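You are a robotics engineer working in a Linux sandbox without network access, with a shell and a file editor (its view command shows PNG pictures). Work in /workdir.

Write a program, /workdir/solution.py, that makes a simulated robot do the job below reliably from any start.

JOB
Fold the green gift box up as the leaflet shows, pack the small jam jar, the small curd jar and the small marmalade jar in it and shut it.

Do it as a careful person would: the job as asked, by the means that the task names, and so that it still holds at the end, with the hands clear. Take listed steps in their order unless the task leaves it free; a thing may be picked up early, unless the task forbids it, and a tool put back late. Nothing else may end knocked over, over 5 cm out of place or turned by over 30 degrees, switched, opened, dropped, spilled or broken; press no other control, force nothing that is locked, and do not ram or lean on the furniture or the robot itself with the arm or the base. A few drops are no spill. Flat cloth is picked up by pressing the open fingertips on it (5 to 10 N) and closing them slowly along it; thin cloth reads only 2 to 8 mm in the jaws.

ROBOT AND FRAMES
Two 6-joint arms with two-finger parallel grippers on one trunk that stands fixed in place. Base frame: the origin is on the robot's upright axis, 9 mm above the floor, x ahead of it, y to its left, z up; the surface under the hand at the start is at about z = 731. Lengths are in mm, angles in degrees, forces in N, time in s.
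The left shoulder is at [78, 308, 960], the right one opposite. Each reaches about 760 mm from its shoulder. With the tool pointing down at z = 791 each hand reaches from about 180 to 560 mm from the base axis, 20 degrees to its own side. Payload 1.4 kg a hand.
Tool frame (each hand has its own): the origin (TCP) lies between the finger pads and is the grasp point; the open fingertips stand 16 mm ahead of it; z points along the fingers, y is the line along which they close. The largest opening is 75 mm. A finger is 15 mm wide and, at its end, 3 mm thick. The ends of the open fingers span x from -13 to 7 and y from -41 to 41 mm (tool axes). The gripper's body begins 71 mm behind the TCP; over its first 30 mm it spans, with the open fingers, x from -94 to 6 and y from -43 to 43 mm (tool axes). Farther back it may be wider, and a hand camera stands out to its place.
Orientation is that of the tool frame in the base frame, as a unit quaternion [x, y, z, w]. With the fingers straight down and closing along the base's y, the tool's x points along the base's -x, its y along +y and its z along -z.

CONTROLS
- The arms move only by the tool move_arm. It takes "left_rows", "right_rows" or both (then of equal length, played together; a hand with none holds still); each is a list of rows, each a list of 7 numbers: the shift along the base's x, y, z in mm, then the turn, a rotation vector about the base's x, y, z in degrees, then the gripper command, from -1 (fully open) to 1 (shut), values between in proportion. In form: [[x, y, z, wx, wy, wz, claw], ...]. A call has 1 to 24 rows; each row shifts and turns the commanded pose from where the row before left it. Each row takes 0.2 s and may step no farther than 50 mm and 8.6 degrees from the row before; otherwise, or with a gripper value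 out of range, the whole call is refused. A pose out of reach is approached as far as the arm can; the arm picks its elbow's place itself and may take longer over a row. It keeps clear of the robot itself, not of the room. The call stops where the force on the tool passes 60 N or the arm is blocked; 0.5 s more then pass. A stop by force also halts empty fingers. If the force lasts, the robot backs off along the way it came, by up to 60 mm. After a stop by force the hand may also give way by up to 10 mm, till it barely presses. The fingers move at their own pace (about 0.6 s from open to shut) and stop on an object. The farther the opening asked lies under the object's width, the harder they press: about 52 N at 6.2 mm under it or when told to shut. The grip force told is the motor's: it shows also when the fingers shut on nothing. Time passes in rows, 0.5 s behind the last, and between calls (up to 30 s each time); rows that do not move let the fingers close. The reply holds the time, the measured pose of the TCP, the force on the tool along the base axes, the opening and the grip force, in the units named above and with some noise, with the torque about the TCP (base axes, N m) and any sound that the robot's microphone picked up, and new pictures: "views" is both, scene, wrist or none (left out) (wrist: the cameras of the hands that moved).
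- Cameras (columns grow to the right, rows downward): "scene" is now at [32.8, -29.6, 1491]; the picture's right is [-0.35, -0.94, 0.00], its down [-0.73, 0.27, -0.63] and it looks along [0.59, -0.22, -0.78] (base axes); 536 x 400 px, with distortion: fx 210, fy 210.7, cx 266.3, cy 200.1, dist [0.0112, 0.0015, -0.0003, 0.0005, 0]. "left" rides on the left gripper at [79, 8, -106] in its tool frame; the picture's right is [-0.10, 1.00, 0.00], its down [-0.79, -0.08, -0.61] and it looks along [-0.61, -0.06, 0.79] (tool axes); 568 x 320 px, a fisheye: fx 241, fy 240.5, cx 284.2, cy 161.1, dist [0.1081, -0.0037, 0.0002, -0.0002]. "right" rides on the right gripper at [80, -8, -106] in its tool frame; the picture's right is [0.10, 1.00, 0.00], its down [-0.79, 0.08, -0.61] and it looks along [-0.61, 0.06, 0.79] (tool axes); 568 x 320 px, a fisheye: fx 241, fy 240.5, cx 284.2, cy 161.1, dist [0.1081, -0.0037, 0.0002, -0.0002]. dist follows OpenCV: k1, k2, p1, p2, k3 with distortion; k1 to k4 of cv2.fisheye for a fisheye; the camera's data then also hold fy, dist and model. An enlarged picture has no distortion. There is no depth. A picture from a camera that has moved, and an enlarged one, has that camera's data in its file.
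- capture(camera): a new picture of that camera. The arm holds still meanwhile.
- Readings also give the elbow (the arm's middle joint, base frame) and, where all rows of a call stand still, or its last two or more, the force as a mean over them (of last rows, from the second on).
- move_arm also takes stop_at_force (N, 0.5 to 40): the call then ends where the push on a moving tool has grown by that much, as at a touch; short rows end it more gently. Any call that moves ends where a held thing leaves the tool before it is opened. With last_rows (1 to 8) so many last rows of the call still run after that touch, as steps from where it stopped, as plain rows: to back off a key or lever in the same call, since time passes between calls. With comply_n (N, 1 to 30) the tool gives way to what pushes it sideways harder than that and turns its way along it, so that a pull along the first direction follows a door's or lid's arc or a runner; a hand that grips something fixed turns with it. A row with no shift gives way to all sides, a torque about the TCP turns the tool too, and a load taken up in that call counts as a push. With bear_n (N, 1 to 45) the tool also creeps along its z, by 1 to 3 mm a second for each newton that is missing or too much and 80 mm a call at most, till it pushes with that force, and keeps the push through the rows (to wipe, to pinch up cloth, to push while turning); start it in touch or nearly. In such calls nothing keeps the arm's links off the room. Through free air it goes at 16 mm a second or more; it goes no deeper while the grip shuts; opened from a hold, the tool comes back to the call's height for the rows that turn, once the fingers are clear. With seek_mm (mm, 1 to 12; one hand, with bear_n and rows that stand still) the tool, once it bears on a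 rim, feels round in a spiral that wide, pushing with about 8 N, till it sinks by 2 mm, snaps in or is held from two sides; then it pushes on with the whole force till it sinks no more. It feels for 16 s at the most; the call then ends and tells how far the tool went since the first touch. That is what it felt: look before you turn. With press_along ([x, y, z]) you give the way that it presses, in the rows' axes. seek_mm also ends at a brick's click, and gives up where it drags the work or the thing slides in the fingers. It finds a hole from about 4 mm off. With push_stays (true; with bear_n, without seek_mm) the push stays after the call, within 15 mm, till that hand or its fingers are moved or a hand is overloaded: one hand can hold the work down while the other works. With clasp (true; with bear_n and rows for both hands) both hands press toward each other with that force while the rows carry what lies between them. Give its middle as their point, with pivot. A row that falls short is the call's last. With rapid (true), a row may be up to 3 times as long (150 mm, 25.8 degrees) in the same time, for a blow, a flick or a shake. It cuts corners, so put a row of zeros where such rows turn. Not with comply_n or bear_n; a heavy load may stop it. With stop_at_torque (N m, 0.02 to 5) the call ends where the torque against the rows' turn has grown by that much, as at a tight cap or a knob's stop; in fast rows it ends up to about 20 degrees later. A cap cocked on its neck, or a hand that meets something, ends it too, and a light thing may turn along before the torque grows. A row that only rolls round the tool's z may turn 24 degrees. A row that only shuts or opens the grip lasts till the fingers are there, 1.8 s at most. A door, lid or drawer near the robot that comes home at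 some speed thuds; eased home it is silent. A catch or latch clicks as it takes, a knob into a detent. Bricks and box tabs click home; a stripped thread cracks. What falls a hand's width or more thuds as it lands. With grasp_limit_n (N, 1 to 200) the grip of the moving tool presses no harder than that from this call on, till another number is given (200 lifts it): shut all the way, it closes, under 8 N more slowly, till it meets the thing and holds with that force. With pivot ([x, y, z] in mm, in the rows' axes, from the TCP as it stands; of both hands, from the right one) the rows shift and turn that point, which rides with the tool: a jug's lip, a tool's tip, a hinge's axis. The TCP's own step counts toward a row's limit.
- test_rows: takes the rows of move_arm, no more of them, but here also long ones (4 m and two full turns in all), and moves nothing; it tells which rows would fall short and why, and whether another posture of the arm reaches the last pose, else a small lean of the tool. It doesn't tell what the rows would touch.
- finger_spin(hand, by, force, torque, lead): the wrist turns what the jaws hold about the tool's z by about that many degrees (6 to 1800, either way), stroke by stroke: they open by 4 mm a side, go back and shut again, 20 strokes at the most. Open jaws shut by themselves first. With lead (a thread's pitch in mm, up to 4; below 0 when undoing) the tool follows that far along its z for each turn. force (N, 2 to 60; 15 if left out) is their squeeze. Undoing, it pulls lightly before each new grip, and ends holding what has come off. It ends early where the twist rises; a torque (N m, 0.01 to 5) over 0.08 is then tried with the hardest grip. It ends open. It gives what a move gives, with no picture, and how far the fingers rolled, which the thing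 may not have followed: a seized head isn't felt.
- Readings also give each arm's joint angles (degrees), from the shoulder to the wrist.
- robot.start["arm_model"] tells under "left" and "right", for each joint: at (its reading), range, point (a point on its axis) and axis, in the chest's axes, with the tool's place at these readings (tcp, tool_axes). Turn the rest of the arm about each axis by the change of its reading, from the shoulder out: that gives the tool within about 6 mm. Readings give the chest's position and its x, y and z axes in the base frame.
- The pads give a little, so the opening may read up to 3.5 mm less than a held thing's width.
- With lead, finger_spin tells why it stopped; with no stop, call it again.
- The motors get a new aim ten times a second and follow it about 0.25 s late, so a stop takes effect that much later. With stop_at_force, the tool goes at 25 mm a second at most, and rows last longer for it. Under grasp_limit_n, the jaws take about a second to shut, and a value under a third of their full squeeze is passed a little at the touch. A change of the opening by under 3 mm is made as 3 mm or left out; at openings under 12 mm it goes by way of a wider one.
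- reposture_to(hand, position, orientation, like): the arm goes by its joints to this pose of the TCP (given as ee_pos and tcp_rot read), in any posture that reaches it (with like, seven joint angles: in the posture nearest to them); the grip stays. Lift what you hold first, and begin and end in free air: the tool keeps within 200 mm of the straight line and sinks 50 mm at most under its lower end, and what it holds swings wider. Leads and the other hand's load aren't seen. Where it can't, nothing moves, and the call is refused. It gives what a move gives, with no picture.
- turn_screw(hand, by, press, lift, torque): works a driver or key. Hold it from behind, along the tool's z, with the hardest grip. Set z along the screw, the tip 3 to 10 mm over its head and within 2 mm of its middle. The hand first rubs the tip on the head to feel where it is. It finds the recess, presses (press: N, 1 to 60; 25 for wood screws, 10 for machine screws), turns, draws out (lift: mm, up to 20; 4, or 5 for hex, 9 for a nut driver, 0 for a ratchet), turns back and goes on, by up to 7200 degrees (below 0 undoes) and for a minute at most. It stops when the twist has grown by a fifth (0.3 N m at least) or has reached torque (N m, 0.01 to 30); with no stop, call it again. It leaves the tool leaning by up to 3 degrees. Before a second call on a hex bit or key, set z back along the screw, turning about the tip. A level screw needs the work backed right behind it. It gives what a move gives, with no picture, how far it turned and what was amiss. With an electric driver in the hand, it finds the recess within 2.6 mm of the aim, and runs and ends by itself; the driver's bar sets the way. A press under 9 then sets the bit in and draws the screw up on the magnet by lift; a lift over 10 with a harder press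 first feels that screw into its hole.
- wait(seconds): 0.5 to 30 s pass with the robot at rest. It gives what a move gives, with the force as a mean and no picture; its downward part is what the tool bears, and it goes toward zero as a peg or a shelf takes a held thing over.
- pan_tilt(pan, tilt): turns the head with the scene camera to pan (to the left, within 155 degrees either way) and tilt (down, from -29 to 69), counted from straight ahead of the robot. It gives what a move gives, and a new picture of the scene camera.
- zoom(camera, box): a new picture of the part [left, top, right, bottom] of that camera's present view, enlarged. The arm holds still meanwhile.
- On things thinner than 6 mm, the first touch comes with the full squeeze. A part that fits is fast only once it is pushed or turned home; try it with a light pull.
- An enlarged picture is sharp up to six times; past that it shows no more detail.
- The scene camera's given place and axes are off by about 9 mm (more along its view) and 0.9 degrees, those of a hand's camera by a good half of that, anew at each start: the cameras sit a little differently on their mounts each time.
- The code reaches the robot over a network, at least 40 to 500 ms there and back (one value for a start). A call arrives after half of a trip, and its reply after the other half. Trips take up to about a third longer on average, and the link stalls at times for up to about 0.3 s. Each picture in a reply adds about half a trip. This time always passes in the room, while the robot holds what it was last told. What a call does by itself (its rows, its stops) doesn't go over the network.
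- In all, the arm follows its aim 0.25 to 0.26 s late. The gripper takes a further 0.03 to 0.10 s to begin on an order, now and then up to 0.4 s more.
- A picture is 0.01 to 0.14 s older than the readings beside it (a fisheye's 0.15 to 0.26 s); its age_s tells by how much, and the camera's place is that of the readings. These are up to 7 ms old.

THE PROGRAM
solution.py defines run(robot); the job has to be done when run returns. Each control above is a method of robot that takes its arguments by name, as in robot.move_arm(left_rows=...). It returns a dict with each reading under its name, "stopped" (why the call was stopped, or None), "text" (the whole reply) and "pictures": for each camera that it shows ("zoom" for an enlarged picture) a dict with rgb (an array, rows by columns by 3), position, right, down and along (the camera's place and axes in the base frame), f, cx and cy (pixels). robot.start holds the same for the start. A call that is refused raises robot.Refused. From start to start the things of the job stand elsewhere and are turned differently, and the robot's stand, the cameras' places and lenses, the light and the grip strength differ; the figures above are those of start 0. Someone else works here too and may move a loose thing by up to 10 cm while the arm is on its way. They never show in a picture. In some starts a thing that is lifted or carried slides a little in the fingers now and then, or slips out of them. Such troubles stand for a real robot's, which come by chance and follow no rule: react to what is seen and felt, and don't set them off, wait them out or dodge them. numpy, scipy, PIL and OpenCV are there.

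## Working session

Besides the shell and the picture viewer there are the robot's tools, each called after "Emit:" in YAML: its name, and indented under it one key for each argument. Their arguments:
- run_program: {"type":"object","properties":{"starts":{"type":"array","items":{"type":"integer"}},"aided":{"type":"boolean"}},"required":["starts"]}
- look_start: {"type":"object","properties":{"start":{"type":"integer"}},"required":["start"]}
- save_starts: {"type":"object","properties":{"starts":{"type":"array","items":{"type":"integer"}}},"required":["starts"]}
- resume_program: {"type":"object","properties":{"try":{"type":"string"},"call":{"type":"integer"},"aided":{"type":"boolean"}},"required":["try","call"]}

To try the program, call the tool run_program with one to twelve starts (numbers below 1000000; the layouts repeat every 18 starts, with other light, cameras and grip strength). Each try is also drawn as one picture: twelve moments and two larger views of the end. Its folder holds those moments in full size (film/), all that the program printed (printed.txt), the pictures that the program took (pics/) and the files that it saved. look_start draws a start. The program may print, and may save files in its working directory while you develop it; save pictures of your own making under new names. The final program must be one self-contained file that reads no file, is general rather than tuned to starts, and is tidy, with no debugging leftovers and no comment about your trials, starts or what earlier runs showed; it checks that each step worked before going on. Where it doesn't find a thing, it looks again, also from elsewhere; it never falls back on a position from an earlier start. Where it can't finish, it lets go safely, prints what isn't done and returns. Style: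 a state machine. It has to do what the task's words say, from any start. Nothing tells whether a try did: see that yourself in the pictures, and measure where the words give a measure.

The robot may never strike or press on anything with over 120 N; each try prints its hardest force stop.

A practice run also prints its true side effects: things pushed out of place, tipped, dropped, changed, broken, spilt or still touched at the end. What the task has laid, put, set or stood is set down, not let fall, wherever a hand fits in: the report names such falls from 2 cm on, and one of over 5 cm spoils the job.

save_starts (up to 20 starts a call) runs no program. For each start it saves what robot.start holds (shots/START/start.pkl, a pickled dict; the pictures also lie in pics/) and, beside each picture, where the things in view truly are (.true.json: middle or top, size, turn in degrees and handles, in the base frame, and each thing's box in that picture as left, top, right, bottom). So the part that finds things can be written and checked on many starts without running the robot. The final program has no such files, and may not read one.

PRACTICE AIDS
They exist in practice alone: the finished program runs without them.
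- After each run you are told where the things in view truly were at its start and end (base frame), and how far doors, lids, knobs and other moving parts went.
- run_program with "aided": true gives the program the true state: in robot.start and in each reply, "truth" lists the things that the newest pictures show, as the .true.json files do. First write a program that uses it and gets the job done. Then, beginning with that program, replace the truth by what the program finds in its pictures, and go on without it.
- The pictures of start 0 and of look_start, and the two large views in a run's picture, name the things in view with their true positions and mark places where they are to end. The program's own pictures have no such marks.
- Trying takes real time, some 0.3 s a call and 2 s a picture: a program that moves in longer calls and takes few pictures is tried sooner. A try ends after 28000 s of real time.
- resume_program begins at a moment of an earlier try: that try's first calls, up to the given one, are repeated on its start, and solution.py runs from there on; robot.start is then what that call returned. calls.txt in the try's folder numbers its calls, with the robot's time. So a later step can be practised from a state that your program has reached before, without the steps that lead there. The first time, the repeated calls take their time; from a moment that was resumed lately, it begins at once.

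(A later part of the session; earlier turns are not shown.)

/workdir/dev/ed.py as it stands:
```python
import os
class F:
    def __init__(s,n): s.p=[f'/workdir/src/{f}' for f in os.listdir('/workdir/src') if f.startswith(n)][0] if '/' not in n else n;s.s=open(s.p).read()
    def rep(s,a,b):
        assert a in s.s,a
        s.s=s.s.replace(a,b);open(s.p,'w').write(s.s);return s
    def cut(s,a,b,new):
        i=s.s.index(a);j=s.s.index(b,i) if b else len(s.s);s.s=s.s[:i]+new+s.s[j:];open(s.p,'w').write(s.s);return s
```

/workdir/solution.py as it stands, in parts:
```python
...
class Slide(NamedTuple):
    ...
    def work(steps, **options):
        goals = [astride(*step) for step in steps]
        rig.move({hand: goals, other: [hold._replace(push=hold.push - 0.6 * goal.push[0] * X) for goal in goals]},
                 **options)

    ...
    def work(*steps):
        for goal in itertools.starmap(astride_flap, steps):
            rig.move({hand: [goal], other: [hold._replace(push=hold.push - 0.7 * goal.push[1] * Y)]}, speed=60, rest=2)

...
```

```bash
cd /workdir && wc -l src/*.py && cat src/h_walls.py
```

```text
   190 src/a_geom.py
   104 src/b_cam.py
   132 src/c_arm.py
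   155 src/d_see.py
   195 src/d_table.py
   342 src/e_rig.py
    96 src/f_hands.py
   220 src/g_plan.py
   453 src/h_walls.py
   237 src/i_jars.py
   248 src/j_lid.py
   151 src/k_main.py
  2523 total


# ---------------------------------------------------------------- leaflet step 2: front and back walls

FRONT_CREASE = vec(0, -HALF_Y, BOARD / 2)
PRISING_FORCES = ((10, 2), (10, 2), (14, 7), (8, 2), (14, 2))  # the fingers' squeeze and the whole hand's shove
CREASE_SETTING = 2.5  # seconds for which a crease is held, so that it springs back less


def prise_up(rig, name, edge, squeeze, shove):
    """Bends a flat panel up: one finger presses behind its crease while the other squeezes its free edge."""
    hand, span, gap = "right", 74, 5.5
    out, edge = np.sign(edge[1]) * Y, vec(*edge, 0)
    axis = np.cross(out, Z)

    def standing(lean):
        level = up(about(edge, lean * Y) @ hand_pose(edge + (gap - span / 2) * out, 180), 6 * sin(lean))
        return about(edge + gap * out, -2.4 * axis) @ level

    def goal(pose, inner, outer, opening):
        arm = pose[:3, 1] * np.sign(pose[:3, 1] @ out) * span / 2000
        return Goal(pose, opening, inner + outer, np.cross(arm, outer - inner))

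    def tipped(angle):
        return about(edge - (span - gap) * out + BOARD * Z, angle * axis) @ shifted(landed, *(-gap / 2 * out))

    landed = max(map(standing, range(0, 31, 3)), key=lambda pose: min(joint_margin(hand, rig.box @ pose), 20))
    holding = -(27.5 + 0.75 * shove) * Z - shove * out
    rig.travel({hand: Goal(backed(landed, 60), span), "left": aside(rig, "left")})
    rig.go(hand, up(landed, 12))
    rig.look(hand)
    rig.settle(hand, tolerance=2.5)
    rig.go(hand, goal(landed, -Z, -Z, span), speed=30)
    rig.go(hand, goal(landed, -20 * Z, -8 * Z, span), speed=100)
    rig.go(hand, goal(tipped(0), holding, -5 * Z, 0), grasp_limit_n=squeeze, rest=2)
    angle = 0
    while angle + rig.folds[name] < 38 and rig.width(hand) > 57:
        angle += 8
        rig.go(hand, goal(tipped(angle), holding, 4 * Z, 0), speed=40)
    rig.go(hand, goal(tipped(angle), -10 * Z, 0 * Z, FULL_OPENING), rest=1)
    rig.go(hand, tipped(angle), backed(tipped(angle), 25), backed(landed, 80), grasp_limit_n=200)
    rig.folds[name] = 12
    rig.expect_box(8, 2)
    rig.look(hand, name, doubt=6)


def lift_edge(job, name, edge):
    """Each stroke leaves the edge higher, and so gives the next one a better hold. After a slip the forces change."""
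    rig, slips = job.rig, 0
    for _ in range(8):
        before = rig.folds[name]
        if before < 13:
            prise_up(rig, name, edge, *PRISING_FORCES[slips % len(PRISING_FORCES)])
            slips += rig.folds[name] < max(before + 1, 4)
        if remoteness(rig.box, job.plan.sideways) > 60:
            place_blank(job)
    require_fold(rig, name, 11, 105)


def lift_edges(job):
    if job.rig.folds["front"] < 45:
        lift_edge(job, "front", (30, -LID_Y))
    if job.rig.folds["back"] < 28:
        lift_edge(job, "flap", (0, END_Y))


def pusher(tip, elevation, lean):
    """Fingers at tip whose wrist rises from the lid's side by elevation and leans toward the robot."""
    return pointing(tip, vec(sin(lean), cos(elevation) * cos(lean), sin(elevation) * cos(lean)), X)


def wall_stroke(side, steps, radius, drag=0.0):
    """Goals on the outside of the back (side 1) or front wall (-1); steps: wall angle, elevation, force."""
    goals = []
    for angle, elevation, force in steps:
        along, inward = vec(0, side * cos(angle), sin(angle)), vec(0, -side * sin(angle), cos(angle))
        tip = vec(-30, side * HALF_Y, BOARD / 2) + radius * along - 4.2 * inward
        goals.append(Goal(pusher(tip, 90 - side * (90 - elevation), 10), 0,
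                          force * inward + min(force, 12) * drag * along))
    return goals


def raise_front(job):
    """The wall is folded far over, since it springs back by nearly half."""
    rig, hand, other = job.rig, "right", "left"
    if rig.folds["front"] > 75:
        return
    hold = pusher((-30, 31, 4), 61, 15)
    over = wall_stroke(-1, [(8, 45, 0), (25, 45, 1), (45, 45, 3), (65, 45, 4), (90, 45, 4.5),
                            (115, 45, 5), (136, 55, 7), (146, 60, 19), (157, 63, 27)], 52)
    back = wall_stroke(-1, [(148, 60, 8), (130, 50, 3), (105, 50, 1), (85, 45, 0), (65, 45, 0)], 52)
    rig.travel({hand: Goal(up(hold, 80), 0), other: Goal(shifted(over[0].pose, 0, -35, 70), 0)})
    press(rig, hand, hold, 22)
    rig.go(other, shifted(over[0].pose, 0, -30, 8))
    rig.look(other, "front", doubt=4)
    rig.go(other, shifted(over[0].pose, 0, -22, 0))
    rig.settle(other)
    rig.go(other, *over, speed=80, rest=2)
    rig.go(other, *back, shifted(back[-1].pose, 0, -40, 70), speed=100)
    before, ears = dict(rig.folds), [f"{side} front ear" for side in HANDS]
    rig.folds.update(dict.fromkeys(ears, -35), front=86)
    rig.look(other, "front", *ears, doubt=6, otherwise=[before])
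    lift_off(rig, hand, 60)
    require_fold(rig, "front", 70, 105)


def pull_lid_up(rig, hand):
    """Pinches the flap and swings the lid up taut, so that only the back wall's crease gives."""
    def entering(y, z):
        return Goal(pusher(vec(0, END_Y + y, z) + 18 * vec(0, -sin(33), cos(33)), 33, 10), 36)

    def on_flap(back, lid, flap, pull=0):
        tip = carry(panel_frames({"back": back, "lid": lid, "flap": flap})["flap"], (0, END_Y - 20, BOARD / 2))
        return Goal(pusher(tip, back + lid + flap, 10), push=pull * vec(0, cos(back + 15), sin(back + 15)))

    rig.go(hand, entering(25, 15))
    rig.look(hand, "flap", doubt=4)
    rig.go(hand, entering(20, 5))
    rig.settle(hand)
    grip, sprung = on_flap(5, 4, 22).pose, on_flap(41, 0, 13).pose
    rig.go(hand, entering(-14, 5), grip, Goal(grip, 0), speed=100, rest=2, grasp_limit_n=200)
    require_card(rig, hand)
    rig.go(hand, *[on_flap(*step, 4) for step in ((20, 3, 18), (42, 2, 12), (65, 2, 6), (88, 2, -2))], speed=100)
    require_card(rig, hand)
    rig.folds.update(back=38)
    rig.go(hand, on_flap(65, 1, 6, 2), sprung, Goal(sprung, 24), None, backed(sprung, 45), speed=120)


def crease_back(rig, hand, other):
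    """A finger gets behind the wall and folds it far over, while the other hand holds the blank against it."""
    rig.go(hand, pusher((-30, 170, 25), 33, 10), speed=120)
    rig.go(hand, *wall_stroke(1, [(25, 30, 0), (45, 30, 1), (65, 32, 2)], 58), speed=80)
    hold = rig.goal[other]
    for steps in ([(78, 32, 3), (90, 32, 4), (100, 33, 8), (112, 36, 11)], [(124, 41, 11), (136, 46, 12)],
                  [(146, 50, 21), (157, 53, 29)]):
        counter = [hold._replace(push=hold.push + 0.4 * force * sin(angle) * Y) for angle, _, force in steps]
        rig.move({hand: wall_stroke(1, steps, 59, 0.15), other: counter}, speed=70, rest=1)
    time.sleep(CREASE_SETTING)
    back = wall_stroke(1, [(148, 52, 9), (130, 46, 3), (105, 38, 1), (85, 33, 0), (65, 30, 0)], 58)
    rig.move({hand: back, other: [hold]}, speed=100)
    rig.folds.update({f"{side} back ear": -35 for side in HANDS}, back=82, lid=-32)
    rig.go(hand, shifted(back[-1].pose, 0, 130, 30))


def raise_back(job):
    """A wall that rests short of upright would later keep the side walls from locking, and is creased again."""
    rig, hand, other = job.rig, "right", "left"
    hold, outside = pusher((-22, -24, 4), 107, 7), Goal(pusher((0, END_Y + 10, 85), 33, 10), 0)
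    for _ in range(3):
        if rig.folds["back"] > 81.5:
            break
        rig.travel({hand: outside, other: Goal(up(hold, 90), 0)})
        press(rig, other, hold, 22)
        if rig.folds["back"] < 28:
            pull_lid_up(rig, hand)
            rig.go(hand, outside, speed=120)
        before = dict(rig.folds)
        crease_back(rig, hand, other)
        lift_off(rig, other, 100)
        rig.look(other, "front", "back", "lid", "flap", doubt=8, otherwise=[before])
    require_fold(rig, "back", 70, 105)


def front_grip(hand, angle, x, lean):
    return about(FRONT_CREASE, (90 - angle) * X) @ sided(hand, hand_pose((x, -HALF_Y, 39.5), 180, (lean, 0)))


def holding_front(pose, down, torque):
    """Presses down through the front wall's crease, and the wall inward with a torque."""
    lever = (vec(pose[0, 3], *FRONT_CREASE[1:]) - pose[:3, 3]) / 1000
    return Goal(pose, None, -down * Z, np.cross(lever, -down * Z) - torque * X)


def pinch_front(rig, hand, x, lean):
    def pose():
        angle = rig.folds["front"]
        return shifted(front_grip(hand, 92, x, lean), 0, -55 * cos(angle) - 1.5, WALL * (sin(angle) - 1))

    rig.go(hand, Goal(up(pose(), 95), 36), up(pose(), 45))
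    rig.look(hand, "front")
    rig.go(hand, up(pose(), 35), pose(), speed=100)
    rig.go(hand, Goal(pose(), 0), grasp_limit_n=200, rest=2)
    require_card(rig, hand)


def hold_front(rig, hand):
    pinch_front(rig, hand, 45, 32)
    rig.folds["front"] = np.clip(rig.folds["front"], 86, 90)
    rig.go(hand, holding_front(front_grip(hand, rig.folds["front"], 45, 32), 14, 0.02), speed=80)


def carried(goal, start, target):
    """Goals that ride with the box from its place at the start to the target."""
    shifts = [inverse(start) @ between(start, target, share) for share in np.linspace(0, 1, 6)]
    return [goal._replace(pose=shift @ goal.pose, push=shift[:3, :3] @ goal.push) for shift in shifts]


def drag_box(rig, target):
    """Takes the open box along by its front wall."""
    hand, other = "right", "left"
    over_lid = [waypoint(rig, hand, (0, 240, 230))] if rig.pose(hand)[1, 3] > 100 else []
    rig.travel({other: aside(rig, other)})
    rig.go(hand, *over_lid, waypoint(rig, hand, (30, 20, 240)))
    pinch_front(rig, hand, 30, 25)
    rig.go(hand, *carried(holding_front(up(front_grip(hand, 88, 30, 25), 3), 0, 0.04), rig.box, target), speed=120)
    rig.settle(hand, tolerance=5)
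    rig.expect_box(6, 3, target)
    if rig.folds["left outer"] < 78:
        rig.folds["front"] = 80
    let_go(rig, hand)


def shove_box(rig, target):
    """Takes the box along between both hands, once its lid overhangs the front wall."""
    def at_end(hand, gap, force=0):
        return sided(hand, Goal(hand_pose((HALF_X + 4 + gap, 0, 22), 90, (35, -15)), 0, -force * X))

    rig.travel({hand: Goal(beside(hand), 0) for hand in HANDS})
    rig.move({hand: [at_end(hand, 30)] for hand in HANDS})
    rig.move({hand: [at_end(hand, 0, 1), *carried(at_end(hand, 0, 7), rig.box, target)] for hand in HANDS}, speed=60)
    rig.expect_box(10, 5, target)
    poses = {hand: rig.pose(hand) for hand in HANDS}
    rig.move({hand: [pose, backed(pose, 50), beside(hand)] for hand, pose in poses.items()}, speed=100)


def turn_box(job):
    rig, target, lowered = job.rig, job.plan.facing, wings_inside(job.rig)
    if remoteness(rig.box, target) > (55 if lowered else 28):
        (shove_box if lowered else drag_box)(rig, target)
        rig.look("right", "front", "back", "lid")
        distance, angle = offset(rig.box, target)
        require(distance < 30 and angle < 10, "the box hasn't come round")


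# ---------------------------------------------------------------- leaflet step 3: ears

def fold_ear(rig, hand, wall, force):
    name, front = f"{hand} {wall} ear", wall == "front"
    sagged = 78 if rig.folds[f"{OTHER[hand]} {wall} ear"] < -20 else 64 if front else 56

    def outside(angle, push=0.0, gap=5, reach=34, lift=0):
        leaning_wall = min(rig.folds[wall], np.interp(angle, (40, 140), (95, sagged)))
        T = panel_frames({wall: leaning_wall, f"right {wall} ear": angle})[f"right {wall} ear"]
        tip = carry(T, (EAR_X + reach, -76 if front else 76, -gap)) + lift * Z
        if front:
            pose = hand_pose(tip, 32, (np.interp(angle, (90, 150), (22, 12)), -12))
        else:
            pose = hand_pose(tip, np.interp(angle, (20, 70), (60, 32)), (np.interp(angle, (20, 70), (34, 20)), -22))
        return sided(hand, Goal(pose, 0, push * T[:3, 2]))

    def under_wing(angle, dx, dy, z=13):
        x, y, _ = carry(panel_frames({wall: rig.folds[wall], "right back ear": angle})["right back ear"], (137, 72, 0))
        return sided(hand, Goal(hand_pose((x + dx, y + dy, z), 88, (52, -15)), 0))

    angle = rig.folds[name]
    hooked = not front and angle < 25
    rig.go(hand, *((under_wing(angle, 45, -50, 70), under_wing(angle, 30, 10, 22)) if hooked else
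                   (outside(angle + 25, 0, 0, 85, 70), outside(angle, 0, 5, 75))))
    rig.look(hand, wall, name, doubt=6)
    angle, hook = rig.folds[name], []
    if hooked:
        rig.go(hand, under_wing(angle, 15, 22, 16), under_wing(angle, -18, 22))
        hook, angle = [under_wing(angle, -18, 10), under_wing(max(angle, 0), -18, 8, 15)], max(angle, 0) + 25
    else:
        rig.go(hand, outside(angle, 0, 18, 65), outside(angle, 0, 18))
    rig.settle(hand, tolerance=2.5)
    rig.go(hand, *hook, *[outside(a, np.interp(a, (-35, 5, 158), (0, force, 3))) for a in np.linspace(angle, 158, 8)],
           speed=80, rest=1)
    rig.go(hand, outside(130, 1.3), outside(100), outside(70, 0, 8), outside(55, 0, 15, 45, 70), speed=110)
    rig.folds.update({name: 85, wall: sagged + 2})
    rig.look(hand, wall, name, doubt=7, otherwise=[{name: angle, wall: 82} for angle in (-25, 10, 45)])
    require_fold(rig, name, 74, 125)


def fold_ears(job):
    rig = job.rig
    for hand in ("right", "left"):
        other, walls = OTHER[hand], [wall for wall in ("front", "back") if rig.folds[f"{hand} {wall} ear"] < 74]
        if walls:
            rig.travel({hand: sided(hand, hand_pose((170, -60, 110), 60, (20, -10)))})
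            rig.travel({other: waypoint(rig, other, (-110 if hand == "right" else 110, -20, 150))})
            press(rig, other, sided(hand, hand_pose((-32, -3, 4), 90, (-17, -20))), 22)
            for wall in walls:
                fold_ear(rig, hand, wall, job.choice((1.2, 2, 2.8)))
            lift_off(rig, other, 110)


# ---------------------------------------------------------------- leaflet steps 4 and 5: side walls

SPRUNG_OPEN, LOCKED = (50, 38, 70), (90, 92, 88)  # folds of the outer wall, the wall top and the inner wall


def side_panels(hand):
    return [f"{hand} {name}" for name in ("outer", "top", "inner")]


def require_rolled(rig, hand):
    rig.look(hand, *side_panels(hand), otherwise=[dict(zip(side_panels(hand), SPRUNG_OPEN))])
    require_fold(rig, f"{hand} outer", 78, 102)


def raise_side(rig, hand):
    """The other hand lifts the box by its front wall, so that a finger gets under the side wall.

    The front wall is left leaning, which keeps its ear off the rising side.
    """
    other = OTHER[hand]

    def low(x):
        return sided(hand, hand_pose((x, -25, 9), 90, (48, -15)))

    def under(angles, reach, force, dip, lean):
        T = panel_frames(dict(zip(side_panels("right"), angles)))["right inner"]
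        pose = hand_pose(carry(T, (INNER_X + reach, -6, -3.5)), 90, lean)
        return sided(hand, Goal(pose, 0, -force * vec(cos(dip), 0, sin(dip))))

    rig.travel({hand: Goal(up(low(END_X + 25), 90), 0)})
    rig.go(hand, up(low(END_X + 25), 15))
    pinch_front(rig, other, 45, 22)
    grip = front_grip(other, 80, 45, 22)
    rig.go(other, holding_front(grip, 2, 0.04), up(front_grip(other, 72, 45, 22), 30))
    rig.folds["front"] = 80
    rig.go(hand, low(END_X + 25), low(END_X - 16), speed=100)
    rig.go(other, holding_front(grip, 2, 0.04), holding_front(grip, 14, 0.04), speed=80)
    require_card(rig, other)
    rig.go(hand, *[under(*step) for step in (
        ((15, 5, 5), 45, 0.4, -65, (48, -15)), ((40, 8, 8), 42, 0.7, -35, (50, -15)),
        ((62, 8, 6), 40, 1, -10, (52, -20)), ((84, 10, 8), 40, 1.3, 10, (52, -25)))], speed=100)
    rig.go(hand, *[under((angle, 4, 3), 40, 0, 0, (52, -20)) for angle in (62, 45, 28)])
    before = dict(rig.folds)
    rig.folds.update(zip(side_panels(hand), (40, 3, 2)))
    rig.expect_box(5, 2)
    rig.look(hand, *side_panels(hand), otherwise=[before])
    rig.go(hand, up(low(END_X + 25), 50), up(low(END_X + 15), 125), beside(hand))
    require_fold(rig, f"{hand} outer", 25, 80)


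def pull_back_upright(rig, hand):
    """Pulls the sagging back wall upright by its ear, which is turned in past the front ear."""
    name, upright = f"{hand} back ear", np.interp(rig.box[0, 3], (410, 470), (60, 42))

    def grip(wall, ear=90):
        T = panel_frames({"back": wall, "right back ear": ear})["right back ear"]
        return sided(hand, hand_pose(carry(T, (EAR_X + 29, HALF_Y + 28, BOARD / 2)), 90, (0, upright - wall)))

    def held(wall, down):
        pose = grip(wall, 108)
        return Goal(pose, None, -down * Z, X * (np.cross(HALF_Y * Y - pose[:3, 3], -down * Z)[0] / 1000 + 0.03))

    rig.go(hand, Goal(shifted(grip(rig.folds["back"], rig.folds[name]), 0, -20, 65), 32))
    rig.look(hand, "back", "front", name)
    pose = grip(rig.folds["back"], rig.folds[name])
    rig.go(hand, shifted(pose, 0, -15, 40), pose, speed=100)
    rig.settle(hand, tolerance=2)
    rig.go(hand, Goal(pose, 0), rest=2)
    require_card(rig, hand)
    rig.go(hand, *map(held, np.linspace(rig.folds["back"], 94, 4), (1, 4, 10, 16)), speed=80, rest=2)
    rig.go(hand, Goal(grip(86), push=-2 * Z), speed=80)
    rig.folds["back"] = 85
    let_go(rig, hand)
    rig.expect_box(5, 2)
    rig.look(hand, "back", "front", name)
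    require_fold(rig, "back", 79, 95)


def roll_side(rig, hand):
    """Rolls a raised side wall in between the open fingers, and slides its tab into the slot.

    Both fingers get under the wall before the other hand takes the front wall, whose ear may press it down.
    """
    other = OTHER[hand]

    def astride(x, z, lean, span, push=(0, 0), opening=None):
        """The outer fingertip is at (x, z). A level push aims at the holding hand, lest the box turn."""
        middle = vec(x - span / 2 * cos(lean), np.interp(lean, (30, 60), (3, -7)), z + span / 2 * sin(lean))
        pose = about(middle, lean * Y) @ hand_pose(middle, 90, (0, -22))
        return sided(hand, Goal(pose, opening or span, vec(push[0], 0.2 * min(0, push[0]), push[1])))

    def work(steps, **options):
        goals = [astride(*step) for step in steps]
        rig.move({hand: goals, other: [hold._replace(push=hold.push - 0.6 * goal.push[0] * X) for goal in goals]},
                 **options)

    rig.travel({hand: astride(255, 110, 55, 45)})
    rig.go(hand, astride(245, 22, 62, 40), astride(200, 18, 62, 40))
    hold_front(rig, other)
    hold = rig.goal[other]
    rig.look(hand, *side_panels(hand), "back", "front", doubt=4, otherwise=[{f"{hand} outer": 14}])
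    require_fold(rig, f"{hand} outer", 22, 80)
    work([(175, 25, 62, 45), (148, 42, 64, 62, (-1, 0)), (122, 50, 65, 70, (-1.5, -0.3)),
          (96, 47, 60, 65, (-2.8, -2.3)), (95, 40, 46, 51, (-2, -4.5))], speed=60, rest=1)
    rig.folds.update(zip(side_panels(hand), (90, 65, max(13, rig.folds[f"{hand} inner"] - 10))))
    rig.expect_box(6, 4)
    with contextlib.suppress(Trouble):
        rig.look(hand, *side_panels(hand))
    work([(96, 47, 62, 56, (-1.5, -0.5)), (96, 50, 64, 32, (-1.5, -0.5))], speed=60, rest=1)
    work([(95, 49, 48, 31, (-3.8, -6))], speed=60, rest=1)
    work([(95, 49, 32, 28, (-1.8, -9))], speed=60, rest=1)
    work([(95, 45, 14, 28, (-1, -7)), (95, 28, 4, 29, (-1, -5)), (95, 13, -3, 30, (-1, -3.5))], speed=60, rest=2)
    require(rig.lag(hand)[2] > -18, f"the {hand} inner wall doesn't go down")
    work([(95, 13, -3, 22, (-1, -1)), (95, 14, -2, 10, (0, 0), 8)], rest=2)
    work([(95, 12, -3, 10, (6, -10), 8)], speed=60, rest=2)
    work([(103, 6, -5, 18, (7.5, -7))], speed=20, rest=2)
    work([(103, 8, -2, 20), (105, 10, 0, 30), (105, 90, 0, 30)], speed=100)
    rig.folds.update(zip(side_panels(hand), (90, 80, 100)))
    rig.expect_box(5, 2)
    require_rolled(rig, hand)
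    let_go(rig, other)
    rig.go(other, beside(other))


def lock_side(rig, hand):
    """Presses on a rolled wall, so that its tab clicks home."""
    rim = sided(hand, hand_pose((85, 0, 66), 15, (0, -10)))
    rig.go(hand, Goal(up(rim, 30), 0), up(rim, 8))
    require_rolled(rig, hand)
    rig.settle(hand)
    rig.go(hand, Goal(rim, push=-2 * Z), Goal(rim, push=-15 * Z), speed=30, rest=1)
    lift_off(rig, hand, 60)
    rig.folds.update(zip(side_panels(hand), LOCKED))
    rig.folds.update({f"{hand} front ear": 90, f"{hand} back ear": 90}, front=89, back=89)
    require_rolled(rig, hand)


def raise_sides(job):
    rig = job.rig
    for hand in ("right", "left"):
        other = OTHER[hand]
        if rig.folds[f"{hand} outer"] < 25:
            raise_side(rig, hand)
            if hand == "left":
                rig.go(other, holding_front(front_grip(other, 92, 45, 22), 14, 0.07), speed=60, rest=1)
                rig.folds["front"] = 85
            let_go(rig, other)


def finish_side(rig, hand):
    if rig.folds[f"{hand} outer"] < 78:
        rig.travel({side: up(beside(side), 15) for side in HANDS})
        if rig.folds[f"{hand} inner"] < 40 and rig.folds["back"] < 82:
            pull_back_upright(rig, hand)
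        elif rig.folds["back"] < 74:
            pull_back_upright(rig, OTHER[hand])
        roll_side(rig, hand)
    lock_side(rig, hand)


def roll_left_side(job):
    finish_side(job.rig, "left")


def roll_right_side(job):
    finish_side(job.rig, "right")
```

```bash
cd /workdir && cat src/k_main.py && cat dev/mk.sh
```

```text
# ---------------------------------------------------------------- the state machine

def survey(job):
    """Finds the blank and the table, and chooses where to fold."""
    rig = job.rig
    rig.overview = rig.picture("scene", "pan_tilt", pan=job.choice((0, 25, -25)), tilt=58)
    rig.expect_box(0, 0, frame(450 * X))
    search_box(rig, "scene", [rig.folds])
    picture, (x, y) = rig.picture("scene"), rig.box[:2, 3]
    rig.travel({hand: aside(rig, hand, np.clip(x - 130, 290, 380), np.clip(170 + side * y, 0, 420), -25)
                for hand, side in zip(HANDS, (1, -1))})
    for hand in HANDS:
        rig.look(hand)
    job.table = Table(picture, rig.head_camera(picture), rig.box)
    job.plan = make_plan(job.table, rig.box)


def step_back(job):
    search_box(job.rig, "scene", job.shapes)
    require_fold(job.rig, "lid", 76, 105)


def recover(job):
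    """Finds the box again after a mishap, with the hands' cameras where the head's fails."""
    if job.plan:
        search_box(job.rig, job.choice(("scene", "scene", *HANDS)), job.shapes + [job.rig.folds])
        if wings_inside(job.rig):
            look_at_lid(job.rig)
    job.failures[State.RECOVER] = 0


class State(Enum):
    SURVEY = "find the blank"
    CLEAR = "stand the jars aside"
    PLACE = "slide the blank within reach"
    EDGES = "lift the blank's edges off the table"
    FRONT = "raise the front wall"
    BACK = "raise the back wall"
    TURN = "turn the box to the front"
    EARS = "fold the ears in"
    SIDES = "raise the side walls"
    LEFT_ROLL = "roll the left side wall in"
    RIGHT_ROLL = "roll the right side wall in"
    PACK = "pack the jars"
    WINGS = "fold the lid's wings"
    FLAP = "fold the tuck flap"
    LID = "lower the lid with its wings inside"
    SQUARE = "set the box square again"
    TUCK = "tuck the flap in"
    SHUT = "press the lid home"
    CHECK = "see that the lid stays shut"
    RECOVER = "find the box again"


class Step(NamedTuple):
    """A state's work, the earlier states to go over when it fails, and the folds that it changes, in their order."""
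    work: Callable
    rests_on: tuple = ()
    stages: list = []


def ears(wall, angle):
    return {f"{hand} {wall} ear": angle for hand in HANDS}


def roll_stages(hand):
    return [{"back": 84}, *(dict(zip(side_panels(hand), angles)) for angles in (SPRUNG_OPEN, LOCKED))]


STEPS = {
    State.SURVEY: Step(survey),
    State.CLEAR: Step(clear_jars),
    State.PLACE: Step(place_blank, (State.CLEAR,)),
    State.EDGES: Step(lift_edges, (State.CLEAR, State.PLACE), [{"front": 18}, {"flap": 18}]),
    State.FRONT: Step(raise_front, (State.EDGES,), [{"front": 45}, {"front": 86, **ears("front", -35)}]),
    State.BACK: Step(raise_back, (State.EDGES,), [{"back": 38}, {"back": 82, "lid": -32, **ears("back", -35)}]),
    State.TURN: Step(turn_box),
    State.EARS: Step(fold_ears, (State.TURN,), [{"right front ear": 85}, {"right back ear": 85},
                                                {"left front ear": 85, "front": 66}, {"left back ear": 85, "back": 60}]),
    State.SIDES: Step(raise_sides, (State.TURN,), [{"front": 80}, {"right outer": 37}, {"left outer": 37}]),
    State.LEFT_ROLL: Step(roll_left_side, (State.TURN, State.SIDES), roll_stages("left")),
    State.RIGHT_ROLL: Step(roll_right_side, (State.TURN, State.SIDES), roll_stages("right")),
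    State.PACK: Step(pack_jars, (State.TURN,)),
    State.WINGS: Step(fold_wings, (State.TURN,), [{"left wing": 55}, {"right wing": 55}]),
    State.FLAP: Step(fold_flap, (State.TURN,), [{"flap": 65}, {"lid": -10}]),
    State.LID: Step(lower_lid, (State.TURN,), [{"left wing": 88}, {"right wing": 88}, {"lid": 18}, LID_PLACES[0]]),
    State.SQUARE: Step(turn_box),
    State.TUCK: Step(tuck_flap, (State.LID, State.SQUARE), LID_PLACES),
    State.SHUT: Step(press_lid, (State.LID, State.TUCK), LID_PLACES),
    State.CHECK: Step(step_back, (State.LID, State.TUCK, State.SHUT), LID_PLACES),
    State.RECOVER: Step(recover),
}
TRIES = 4


class Job:
    """Runs the states in their order. When one fails, the hands let go, the box is found again and it starts over."""

    def __init__(self, rig):
        self.rig = rig
        self.table = self.plan = self.state = None
        self.shapes = []
        self.filled = set()
        self.done = {State.RECOVER}
        self.failures = Counter()

    def choice(self, ways):
        """Another of the ways for each new try at a state."""
        return ways[self.failures[self.state] % len(ways)]

    def to_do(self):
        return [state for state in State if state not in self.done]

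    def release(self):
        """Takes the load off both hands, opens them and draws them clear."""
        rig = self.rig
        for hand in HANDS:
            barbed = rig.folds[f"{hand} wing"] > 120
            pose, opening = rig.pose(hand), min(FULL_OPENING, rig.width(hand) + (50 if barbed else 14))
            clear = backed(pose, 110 if barbed else 50)
            for goal in (pose, Goal(pose, opening), clear, up(clear, 70)):
                with contextlib.suppress(Trouble):
                    rig.go(hand, goal, speed=100, grasp_limit_n=200)

    def step(self, state):
        """Does the state's work and returns the next state, or None at the end."""
        self.state, step = state, STEPS[state]
        if state is not State.RECOVER:
            self.shapes = list(itertools.accumulate(step.stages, operator.or_, initial=dict(self.rig.folds)))
        try:
            step.work(self)
        except (Trouble, ValueError, cv2.error) as trouble:
            print(f"Trying to {state.value}: {trouble}.")
            self.release()
            self.failures[state] += 1
            if self.failures[state] == TRIES:
                return None
            self.done -= set(step.rests_on)
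            return State.RECOVER
        self.done.add(state)
        return next(iter(self.to_do()), None)


def run(robot):
    job, state = Job(Rig(robot)), State.SURVEY
    while state:
        state = job.step(state)
    left = "; ".join(state.value for state in job.to_do())
    print(f"Not done: {left}." if left else "The box is folded, packed and shut.")
#!/bin/bash
# mk.sh "args of develop"  |  mk.sh final
cd /workdir
if [ "$1" = final ]; then cat src/[a-k]_*.py > solution.py; else cat src/[a-k]_*.py dev/h.py $2 > solution.py; echo "def run(robot): develop(robot,$1)" >> solution.py; [ -n "$3" ] && cat $3 >> solution.py; fi; python3 -m py_compile solution.py
```

```bash
cd /workdir && python3 - <<'E'
import sys
sys.path.insert(0,'dev')
from ed import F
F('h_').rep('''    work([(96, 47, 62, 56, (-1.5, -0.5)), (96, 50, 64, 32, (-1.5, -0.5))], speed=60, rest=1)
    work([(95, 49, 48, 31, (-3.8, -6))], speed=60, rest=1)
    work([(95, 49, 32, 28, (-1.8, -9))], speed=60, rest=1)
    work([(95, 45, 14, 28, (-1, -7)), (95, 28, 4, 29, (-1, -5)), (95, 13, -3, 30, (-1, -3.5))], speed=60, rest=2)
''','''    work([(95, 48, 30, 31, (-1.2, -7.5)), (95, 45, 14, 28, (-1, -7)), (95, 28, 4, 29, (-1, -5)),
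          (95, 13, -3, 30, (-1, -3.5))], speed=60, rest=2)
''')
E
dev/mk.sh final; wc solution.py; cp solution.py /tmp/final_a.py; cat src/a_geom.py src/c_arm.py src/f_hands.py
```

```text
  2521  13964 113667 solution.py
import contextlib
import copy
import itertools
import math
import operator
import re
import time
from collections import Counter
from enum import Enum
from typing import Callable, NamedTuple

import cv2
import numpy as np
from scipy.spatial.transform import Rotation

X, Y, Z = np.eye(3)
HANDS = ("left", "right")
OTHER = {"left": "right", "right": "left"}


class Trouble(Exception):
    """A step didn't go as planned."""


def require(condition, complaint):
    if not condition:
        raise Trouble(complaint)


# ---------------------------------------------------------------- frames

def vec(*values):
    return np.array(values, float)


def unit(v):
    return np.asarray(v, float) / np.linalg.norm(v)


def sin(deg):
    return math.sin(math.radians(deg))


def cos(deg):
    return math.cos(math.radians(deg))


def wrap(deg):
    return (deg + 180.0) % 360.0 - 180.0


def turn(rotation_vector):
    """Rotation matrix of a rotation vector in degrees."""
    return cv2.Rodrigues(np.radians(np.asarray(rotation_vector, float)))[0]


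def turn_of(matrix):
    """Rotation vector, in degrees, of a rotation matrix."""
    return np.degrees(Rotation.from_matrix(matrix).as_rotvec())


def frame(place=(0, 0, 0), axes=None):
    T = np.eye(4)
    T[:3, 3] = place
    if axes is not None:
        T[:3, :3] = axes
    return T


def about(point, rotation_vector):
    """The motion that turns space about an axis through the point."""
    R = turn(rotation_vector)
    return frame(point - R @ point, R)


def inverse(T):
    return frame(-T[:3, :3].T @ T[:3, 3], T[:3, :3].T)


def carry(T, points):
    return np.asarray(points, float) @ T[:3, :3].T + T[:3, 3]


def heading(T):
    return math.degrees(math.atan2(T[1, 0], T[0, 0]))


def shifted(pose, *shift):
    return frame(shift) @ pose


def up(pose, height):
    return shifted(pose, 0, 0, height)


def backed(pose, distance):
    """The pose drawn back along its own z."""
    return pose @ frame(-distance * Z)


def nudged(pose, change):
    """The pose shifted by change[:3] and turned about its own origin by change[3:]."""
    return frame(pose[:3, 3] + change[:3], turn(change[3:6]) @ pose[:3, :3])


def difference(pose, other):
    """The change that nudges other to pose."""
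    return np.r_[pose[:3, 3] - other[:3, 3], turn_of(pose[:3, :3] @ other[:3, :3].T)]


def between(a, b, share):
    return nudged(a, share * difference(b, a))


# ---------------------------------------------------------------- the box
# Box frame: origin on the table under the middle of the bottom, x along the
# front wall to its right end, y toward the lid, z up. Outlines are those of
# the flat blank.

BOARD = 3.0
HALF_X, HALF_Y, WALL = 93.3, 51.5, 63.0
EAR_X, TOP_X, INNER_X, END_X = 90.1, 156.3, 163.1, 224.5
LID_Y, FLAP_Y, END_Y, WING_X = 114.4, 214.3, 270.3, 82.0


def both_halves(half):
    return half + [(-x, y) for x, y in reversed(half)]


def blank_panels():
    """name: (parent, point on the hinge, hinge axis, outline)

    The front wall and the bottom both turn about their common crease, which stays on the table.
    """
    ear = [(EAR_X, 55), (133.5, 55), (137.3, 59), (137.3, 96), (112.7, 110.3), (EAR_X, 111.8)]
    wing = [(WING_X, 117.5), (91, 118.5), (102.3, 123), (109, 127.5), (119, 137), (127.6, 147),
            (136, 159), (136, 187.6), (WING_X, 206.6)]
    inner = [(INNER_X, 48), (END_X, 45.2), (END_X, -45.2), (INNER_X, -48)]
    panels = {
        "bottom": ("table", (0, -HALF_Y), X, both_halves([(HALF_X, -HALF_Y), (HALF_X, HALF_Y)])),
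        "front": ("table", (0, -HALF_Y), -X, both_halves(
            [(4.2, -104), (9.4, -108.3), (11.3, -LID_Y), (90.3, -LID_Y), (90.3, -HALF_Y)])),
        "back": ("bottom", (0, HALF_Y), X, both_halves([(90.3, HALF_Y), (90.3, LID_Y)])),
        "lid": ("back", (0, LID_Y), X, both_halves([(82.5, LID_Y), (82.5, FLAP_Y)])),
        "flap": ("lid", (0, FLAP_Y), X, both_halves(
            [(77.2, FLAP_Y), (77.2, 249), (75.6, 257), (70.7, 264), (64, 268.5), (55, END_Y)])),
    }
    for side, s in (("left", -1), ("right", 1)):
        def add(name, parent, hinge, outline):
            panels[f"{side} {name}"] = (parent, (s * hinge, 0), -s * Y,
                                        [(s * x, y) for x, y in outline])
        add("front ear", "front", EAR_X, [(x, -y) for x, y in ear])
        add("back ear", "back", EAR_X, ear)
        add("wing", "lid", WING_X, wing)
        add("outer", "bottom", HALF_X, [(HALF_X, 52.2), (TOP_X, 52.2), (TOP_X, -52.2), (HALF_X, -52.2)])
        add("top", f"{side} outer", TOP_X, [(TOP_X, 48.2), (INNER_X, 48), (INNER_X, -48), (TOP_X, -48.2)])
        add("inner", f"{side} top", INNER_X, inner)
    return panels


PANELS = blank_panels()


def panel_frames(folds):
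    """For each panel, the motion from the flat blank to its folded place."""
    frames = {}
    for name, (parent, point, axis, _) in PANELS.items():
        fold = about(vec(*point, BOARD / 2), axis * folds.get(name, 0.0))
        frames[name] = fold if parent == "table" else frames[parent] @ fold
    return frames


def along_outline(corners, spacing):
    """Points along a closed outline, and the outline's direction at each."""
    corners = np.asarray(corners, float)
    points, directions = [], []
    for a, b in zip(corners, np.roll(corners, -1, 0)):
        count = max(1, round(np.linalg.norm(b - a) / spacing))
        points += [a + (b - a) * (i + 0.5) / count for i in range(count)]
        directions += [unit(b - a)] * count
    return np.array(points), np.array(directions)


def at_height(points, z):
    return np.column_stack([points, np.full(len(points), z)])


def box_outlines(folds):
    """The corners of each panel in the box frame."""
    return [carry(T, at_height(PANELS[name][3], BOARD / 2)) for name, T in panel_frames(folds).items()]


# ---------------------------------------------------------------- arms
# A hand's pose is the frame of its fingertips: the tool's axes, with the
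# origin midway between the ends of the fingers.

TIP = frame((0.5, 0, 15.5))
FULL_OPENING = 75.0
HAND_CORNERS = [(x, side * y, z) for side in (-1, 1) for x, y, z in (
    (0, 41, 0), (-94, 44, -84), (0, 60, -70), (-138, 28, -130), (-138, 28, -205), (106, 23, -113))]
SHOULDER = {"left": vec(60, 300, 960), "right": vec(60, -300, 960)}
SHOULDER_OUT, UPPER_ARM, FOREARM, FOREARM_BEND, WRIST_LINK = 20.0, 264.0, 252.2, 13.76, 74.0
WRIST_TO_TIP = vec(44.0, 0, 166.0) + TIP[:3, 3]
LOWEST = vec(-140, -88, 2, -88, -88, -118)
HIGHEST = vec(140, 118, 175, 88, 88, 118)
STIFFNESS = np.radians(vec(80, 80, 80, 10, 10, 10))  # N m for each degree that a joint gives
FRICTION = vec(0.15, 0.33, 0.3, 0.25, 0.25, 0.2)  # degrees that a joint trails its aim


def joints_for(hand, pose):
    """Swing, shoulder, elbow, pitch, yaw and roll for a pose; None if it is too far."""
    axes = pose[:3, :3]
    wrist = pose[:3, 3] - axes @ WRIST_TO_TIP - SHOULDER[hand]
    swing = math.degrees(math.atan2(wrist[1], wrist[0]))
    back = turn(-swing * Z)
    wrist, axes = back @ wrist, back @ axes
    pitch = math.degrees(math.atan2(axes[0, 2], axes[2, 2])) % 360
    yaw = math.degrees(math.asin(np.clip(-axes[1, 2], -1, 1)))
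    rest = (turn(pitch * Y) @ turn(yaw * X)).T @ axes
    roll = math.degrees(math.atan2(rest[1, 0], rest[0, 0]))
    out, up = wrist[0] - SHOULDER_OUT - WRIST_LINK * sin(pitch), wrist[2] - WRIST_LINK * cos(pitch)
    straight = (out * out + up * up - UPPER_ARM ** 2 - FOREARM ** 2) / (2 * UPPER_ARM * FOREARM)
    if abs(straight) >= 1:
        return None
    bend = math.degrees(math.acos(straight))
    shoulder = math.degrees(math.atan2(out, up)
                            - math.atan2(FOREARM * sin(bend), UPPER_ARM + FOREARM * cos(bend)))
    elbow = bend + FOREARM_BEND
    return vec(swing, shoulder, elbow, pitch - shoulder - elbow, yaw, roll)


def link_frames(hand, q):
    """Frames at the six joints and, last, at the fingertips."""
    steps = ((SHOULDER[hand], Z), (SHOULDER_OUT * X, Y), (UPPER_ARM * Z, Y),
             (FOREARM * vec(-sin(FOREARM_BEND), 0, cos(FOREARM_BEND)), Y),
             (WRIST_LINK * Z, X), (0 * Z, Z))
    frames = [np.eye(4)]
    for (shift, axis), angle in zip(steps, q):
        frames.append(frames[-1] @ frame(shift, turn(axis * angle)))
    return frames[1:] + [frames[-1] @ frame(WRIST_TO_TIP)]


def tip_levers(hand, q):
    """Torque on each joint for each N, and for each N m, at the fingertips (base axes)."""
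    *links, tip = link_frames(hand, q)
    axes = np.array([link[:3, axis] for link, axis in zip(links, (2, 1, 1, 1, 0, 2))])
    return np.array([np.cross(axes, [tip[:3, 3] - link[:3, 3] for link in links]) / 1000, axes])


def joint_margin(hand, pose):
    """Degrees between the pose and the nearest end of a joint."""
    q = joints_for(hand, pose)
    if q is None:
        return -90.0
    return float(min((q - LOWEST).min(), (HIGHEST - q).min(), q[2] - FOREARM_BEND - 20))


def hand_pose(tip, toe, lean=(0, 0)):
    """Fingers down at tip, their slanted edge toward the heading toe (degrees).

    lean: degrees by which the wrist is then tipped toward x and toward y.
    """
    upright = turn(toe * Z) @ np.diag([-1.0, 1.0, -1.0])
    return frame(tip, turn((-lean[1], lean[0], 0)) @ upright)


def pointing(tip, wrist, camera):
    """Fingers at tip, with the wrist and the camera lying in the given directions from them."""
    z = -unit(wrist)
    x = unit(camera - z * (camera @ z))
    return frame(tip, np.column_stack([x, np.cross(z, x), z]))


def trunk_gap(pose):
    """About how far a hand is from the robot's trunk."""
    x, y, z = carry(pose, (-20, 0, -103))
    height = (z - 850) / 100
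    return x - 247 + 36.5 * height + 13 * max(height, -1.4) ** 2 + 0.8 * max(0, abs(y) - 380)


def finger_edges(opening):
    """Points on the fingers' outline as the hand's camera sees it, and the directions there."""
    corners = np.array([(6.3, 21, -59.5), (6.3, 7.4, -27.1), (6.3, 2.7, -0.3), (6.3, 0, -0.3),
                        (-6.2, 0, -0.3), (-34.3, 1.35, -31.5)]) + (0, opening / 2 + 0.5, 0)
    spans = ((8, 0.03, 0.9), (8, 0.1, 0.92), (2, 0.4, 0.6), (3, 0.3, 0.8), (10, 0.1, 1.0))
    points, directions = [], []
    for side in (-1, 1):
        ends = corners * (1, side, 1)
        for a, b, (count, first, last) in zip(ends, ends[1:], spans):
            points += [a + (b - a) * t for t in np.linspace(first, last, count)]
            directions += [side * unit(b - a)] * count
    return np.array(points), np.array(directions)


def image_normals(picture, points, directions):
    pixels = picture.project(points)
    along = picture.project(points + 0.3 * directions) - pixels
    along /= np.linalg.norm(along, axis=1, keepdims=True) + 1e-9
    return pixels, np.column_stack([-along[:, 1], along[:, 0]])


def calibrate_mount(picture, nominal, opening):
    """Where the camera truly sits on the hand, from the open fingers in its picture.

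    Returns that frame and the share of the fingers' outline that fits it.
    """
    points, directions = finger_edges(opening)
    change = np.zeros(6)
    for reach in (20, 14, 9, 5, 3):
        view = inverse(nudged(nominal, change))
        pixels, normals = image_normals(picture, carry(view, points), directions @ view[:3, :3].T)
        offsets = np.arange(-reach, reach + 0.1, 0.5)
        light = picture.colours(pixels[:, None] + offsets[:, None] * normals[:, None]).max(-1)
        found, strength = steepest_rise(light, offsets, np.roll(light, 4, 1) < 95)
        seen = pixels + found[:, None] * normals

        def residuals(c):
            now = picture.project(carry(inverse(nudged(nominal, c)), points))
            return ((now - seen) * normals).sum(1)[strength > 25]

        change, _ = solve(residuals, change, vec(4, 4, 4, 0.3, 0.3, 0.3), reach / 6)
    return nudged(nominal, change), np.sum(abs(residuals(change)) < 0.6) / len(points)


# ---------------------------------------------------------------- what the steps share
# Poses are written for the right hand and mirrored for the left.

def sided(hand, goal):
    if hand == "right":
        return goal
    if isinstance(goal, Goal):
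        return Goal(sided(hand, goal.pose), goal.opening, goal.push * (-1, 1, 1), goal.twist * (1, -1, -1))
    return np.diag([-1.0, 1, 1, 1]) @ goal @ np.diag([1.0, -1, 1, 1])


def outward(hand, tip):
    """The heading from the hand's shoulder to a point of the base frame, and the distance."""
    x, y = tip[:2] - SHOULDER[hand][:2]
    return math.degrees(math.atan2(y, x)), math.hypot(x, y)


def leaning(hand, tip, lean, roll=0):
    """A pose in the base frame that leans toward the shoulder or, below 0, away from the trunk."""
    toe, _ = outward(hand, tip)
    return hand_pose(tip, toe + roll, -lean * vec(cos(toe), sin(toe)) if lean > 0 else (-lean, 0))


def comfort(hand, pose):
    """How far the arm stays from the ends of its joints, from the trunk and from its own shoulder."""
    return min(joint_margin(hand, pose), trunk_gap(pose) - 15, outward(hand, backed(pose, 350)[:3, 3])[1] - 190)


def waypoint(rig, hand, tip):
    """A comfortable pose with the fingertips at a point of the box frame."""
    tip = carry(rig.box, tip)
    poses = [leaning(hand, tip, lean) for lean in sorted(range(-25, 66, 5), key=lambda lean: abs(lean - 8))]
    return inverse(rig.box) @ max(poses, key=lambda pose: min(comfort(hand, pose), 18))


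def aside(rig, hand, x=250, y=440, toe=-45):
    """Where a hand waits, out of the head camera's view of the table."""
    side = 1 if hand == "left" else -1
    return inverse(rig.box) @ hand_pose((x, y * side, rig.box[2, 3] + 240), toe * side)


def beside(hand):
    """Where a hand waits over its end of the box."""
    return sided(hand, hand_pose((190, -15, 140), 90, (22, -18)))


def press(rig, hand, pose, force):
    """Holds the box down with shut fingers."""
    rig.go(hand, Goal(backed(up(pose, 14), 70), 0), up(pose, 14))
    rig.look(hand)
    rig.go(hand, Goal(pose, push=-2 * Z), speed=30)
    require(abs(rig.lag(hand)[2]) < 8, f"the {hand} hand didn't land on the box")
    rig.go(hand, Goal(pose, push=-force * Z), speed=100)
    require(rig.lag(hand)[2] < 25, f"the {hand} hand has slipped off the box")
    rig.expect_box(4, 1)


def lift_off(rig, hand, height):
    pose = rig.pose(hand)
    rig.go(hand, pose, up(pose, 20), speed=60)
    rig.go(hand, up(pose, height))
    rig.arrive(hand)
    rig.expect_box(3, 1)


def let_go(rig, hand):
    pose = rig.pose(hand)
    rig.go(hand, pose, Goal(pose, 30), rest=1)
    rig.go(hand, backed(pose, 45), up(backed(pose, 45), 50))


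def require_card(rig, hand):
    require(0.3 < rig.width(hand) < 9, f"the {hand} hand has missed the card")


def require_fold(rig, name, low, high):
    require(low < rig.folds[name] < high, f"the {name} panel stands at {rig.folds[name]:.0f} degrees")


def wings_inside(rig):
    return rig.folds["lid"] > 12 and all(80 < rig.folds[f"{hand} wing"] < 110 for hand in HANDS)


def search_box(rig, camera, shapes):
    """Takes the hands aside, and finds where the box stands and which of the shapes (sets of folds) it has."""
    rig.travel({hand: aside(rig, hand) for hand in HANDS})
    view, flat = rig.view(camera), max(map(abs, rig.folds.values())) < 40
    sightings = [(*find_box(*view, folds, rig.box, *((500, 180) if flat else (200, 87))), folds) for folds in shapes]
    score, place, folds = max(sightings, key=lambda sighting: sighting[0])
    require(score > 0, "the box isn't in view")
    rig.folds = dict(folds)
    rig.expect_box(10, 4, place)
    unsure = [name for name in PANELS if np.ptp([shape[name] for shape in shapes]) > 10]
    rig.look(camera, *unsure, doubt=8, otherwise=[shape for shape in shapes if shape != folds])
```

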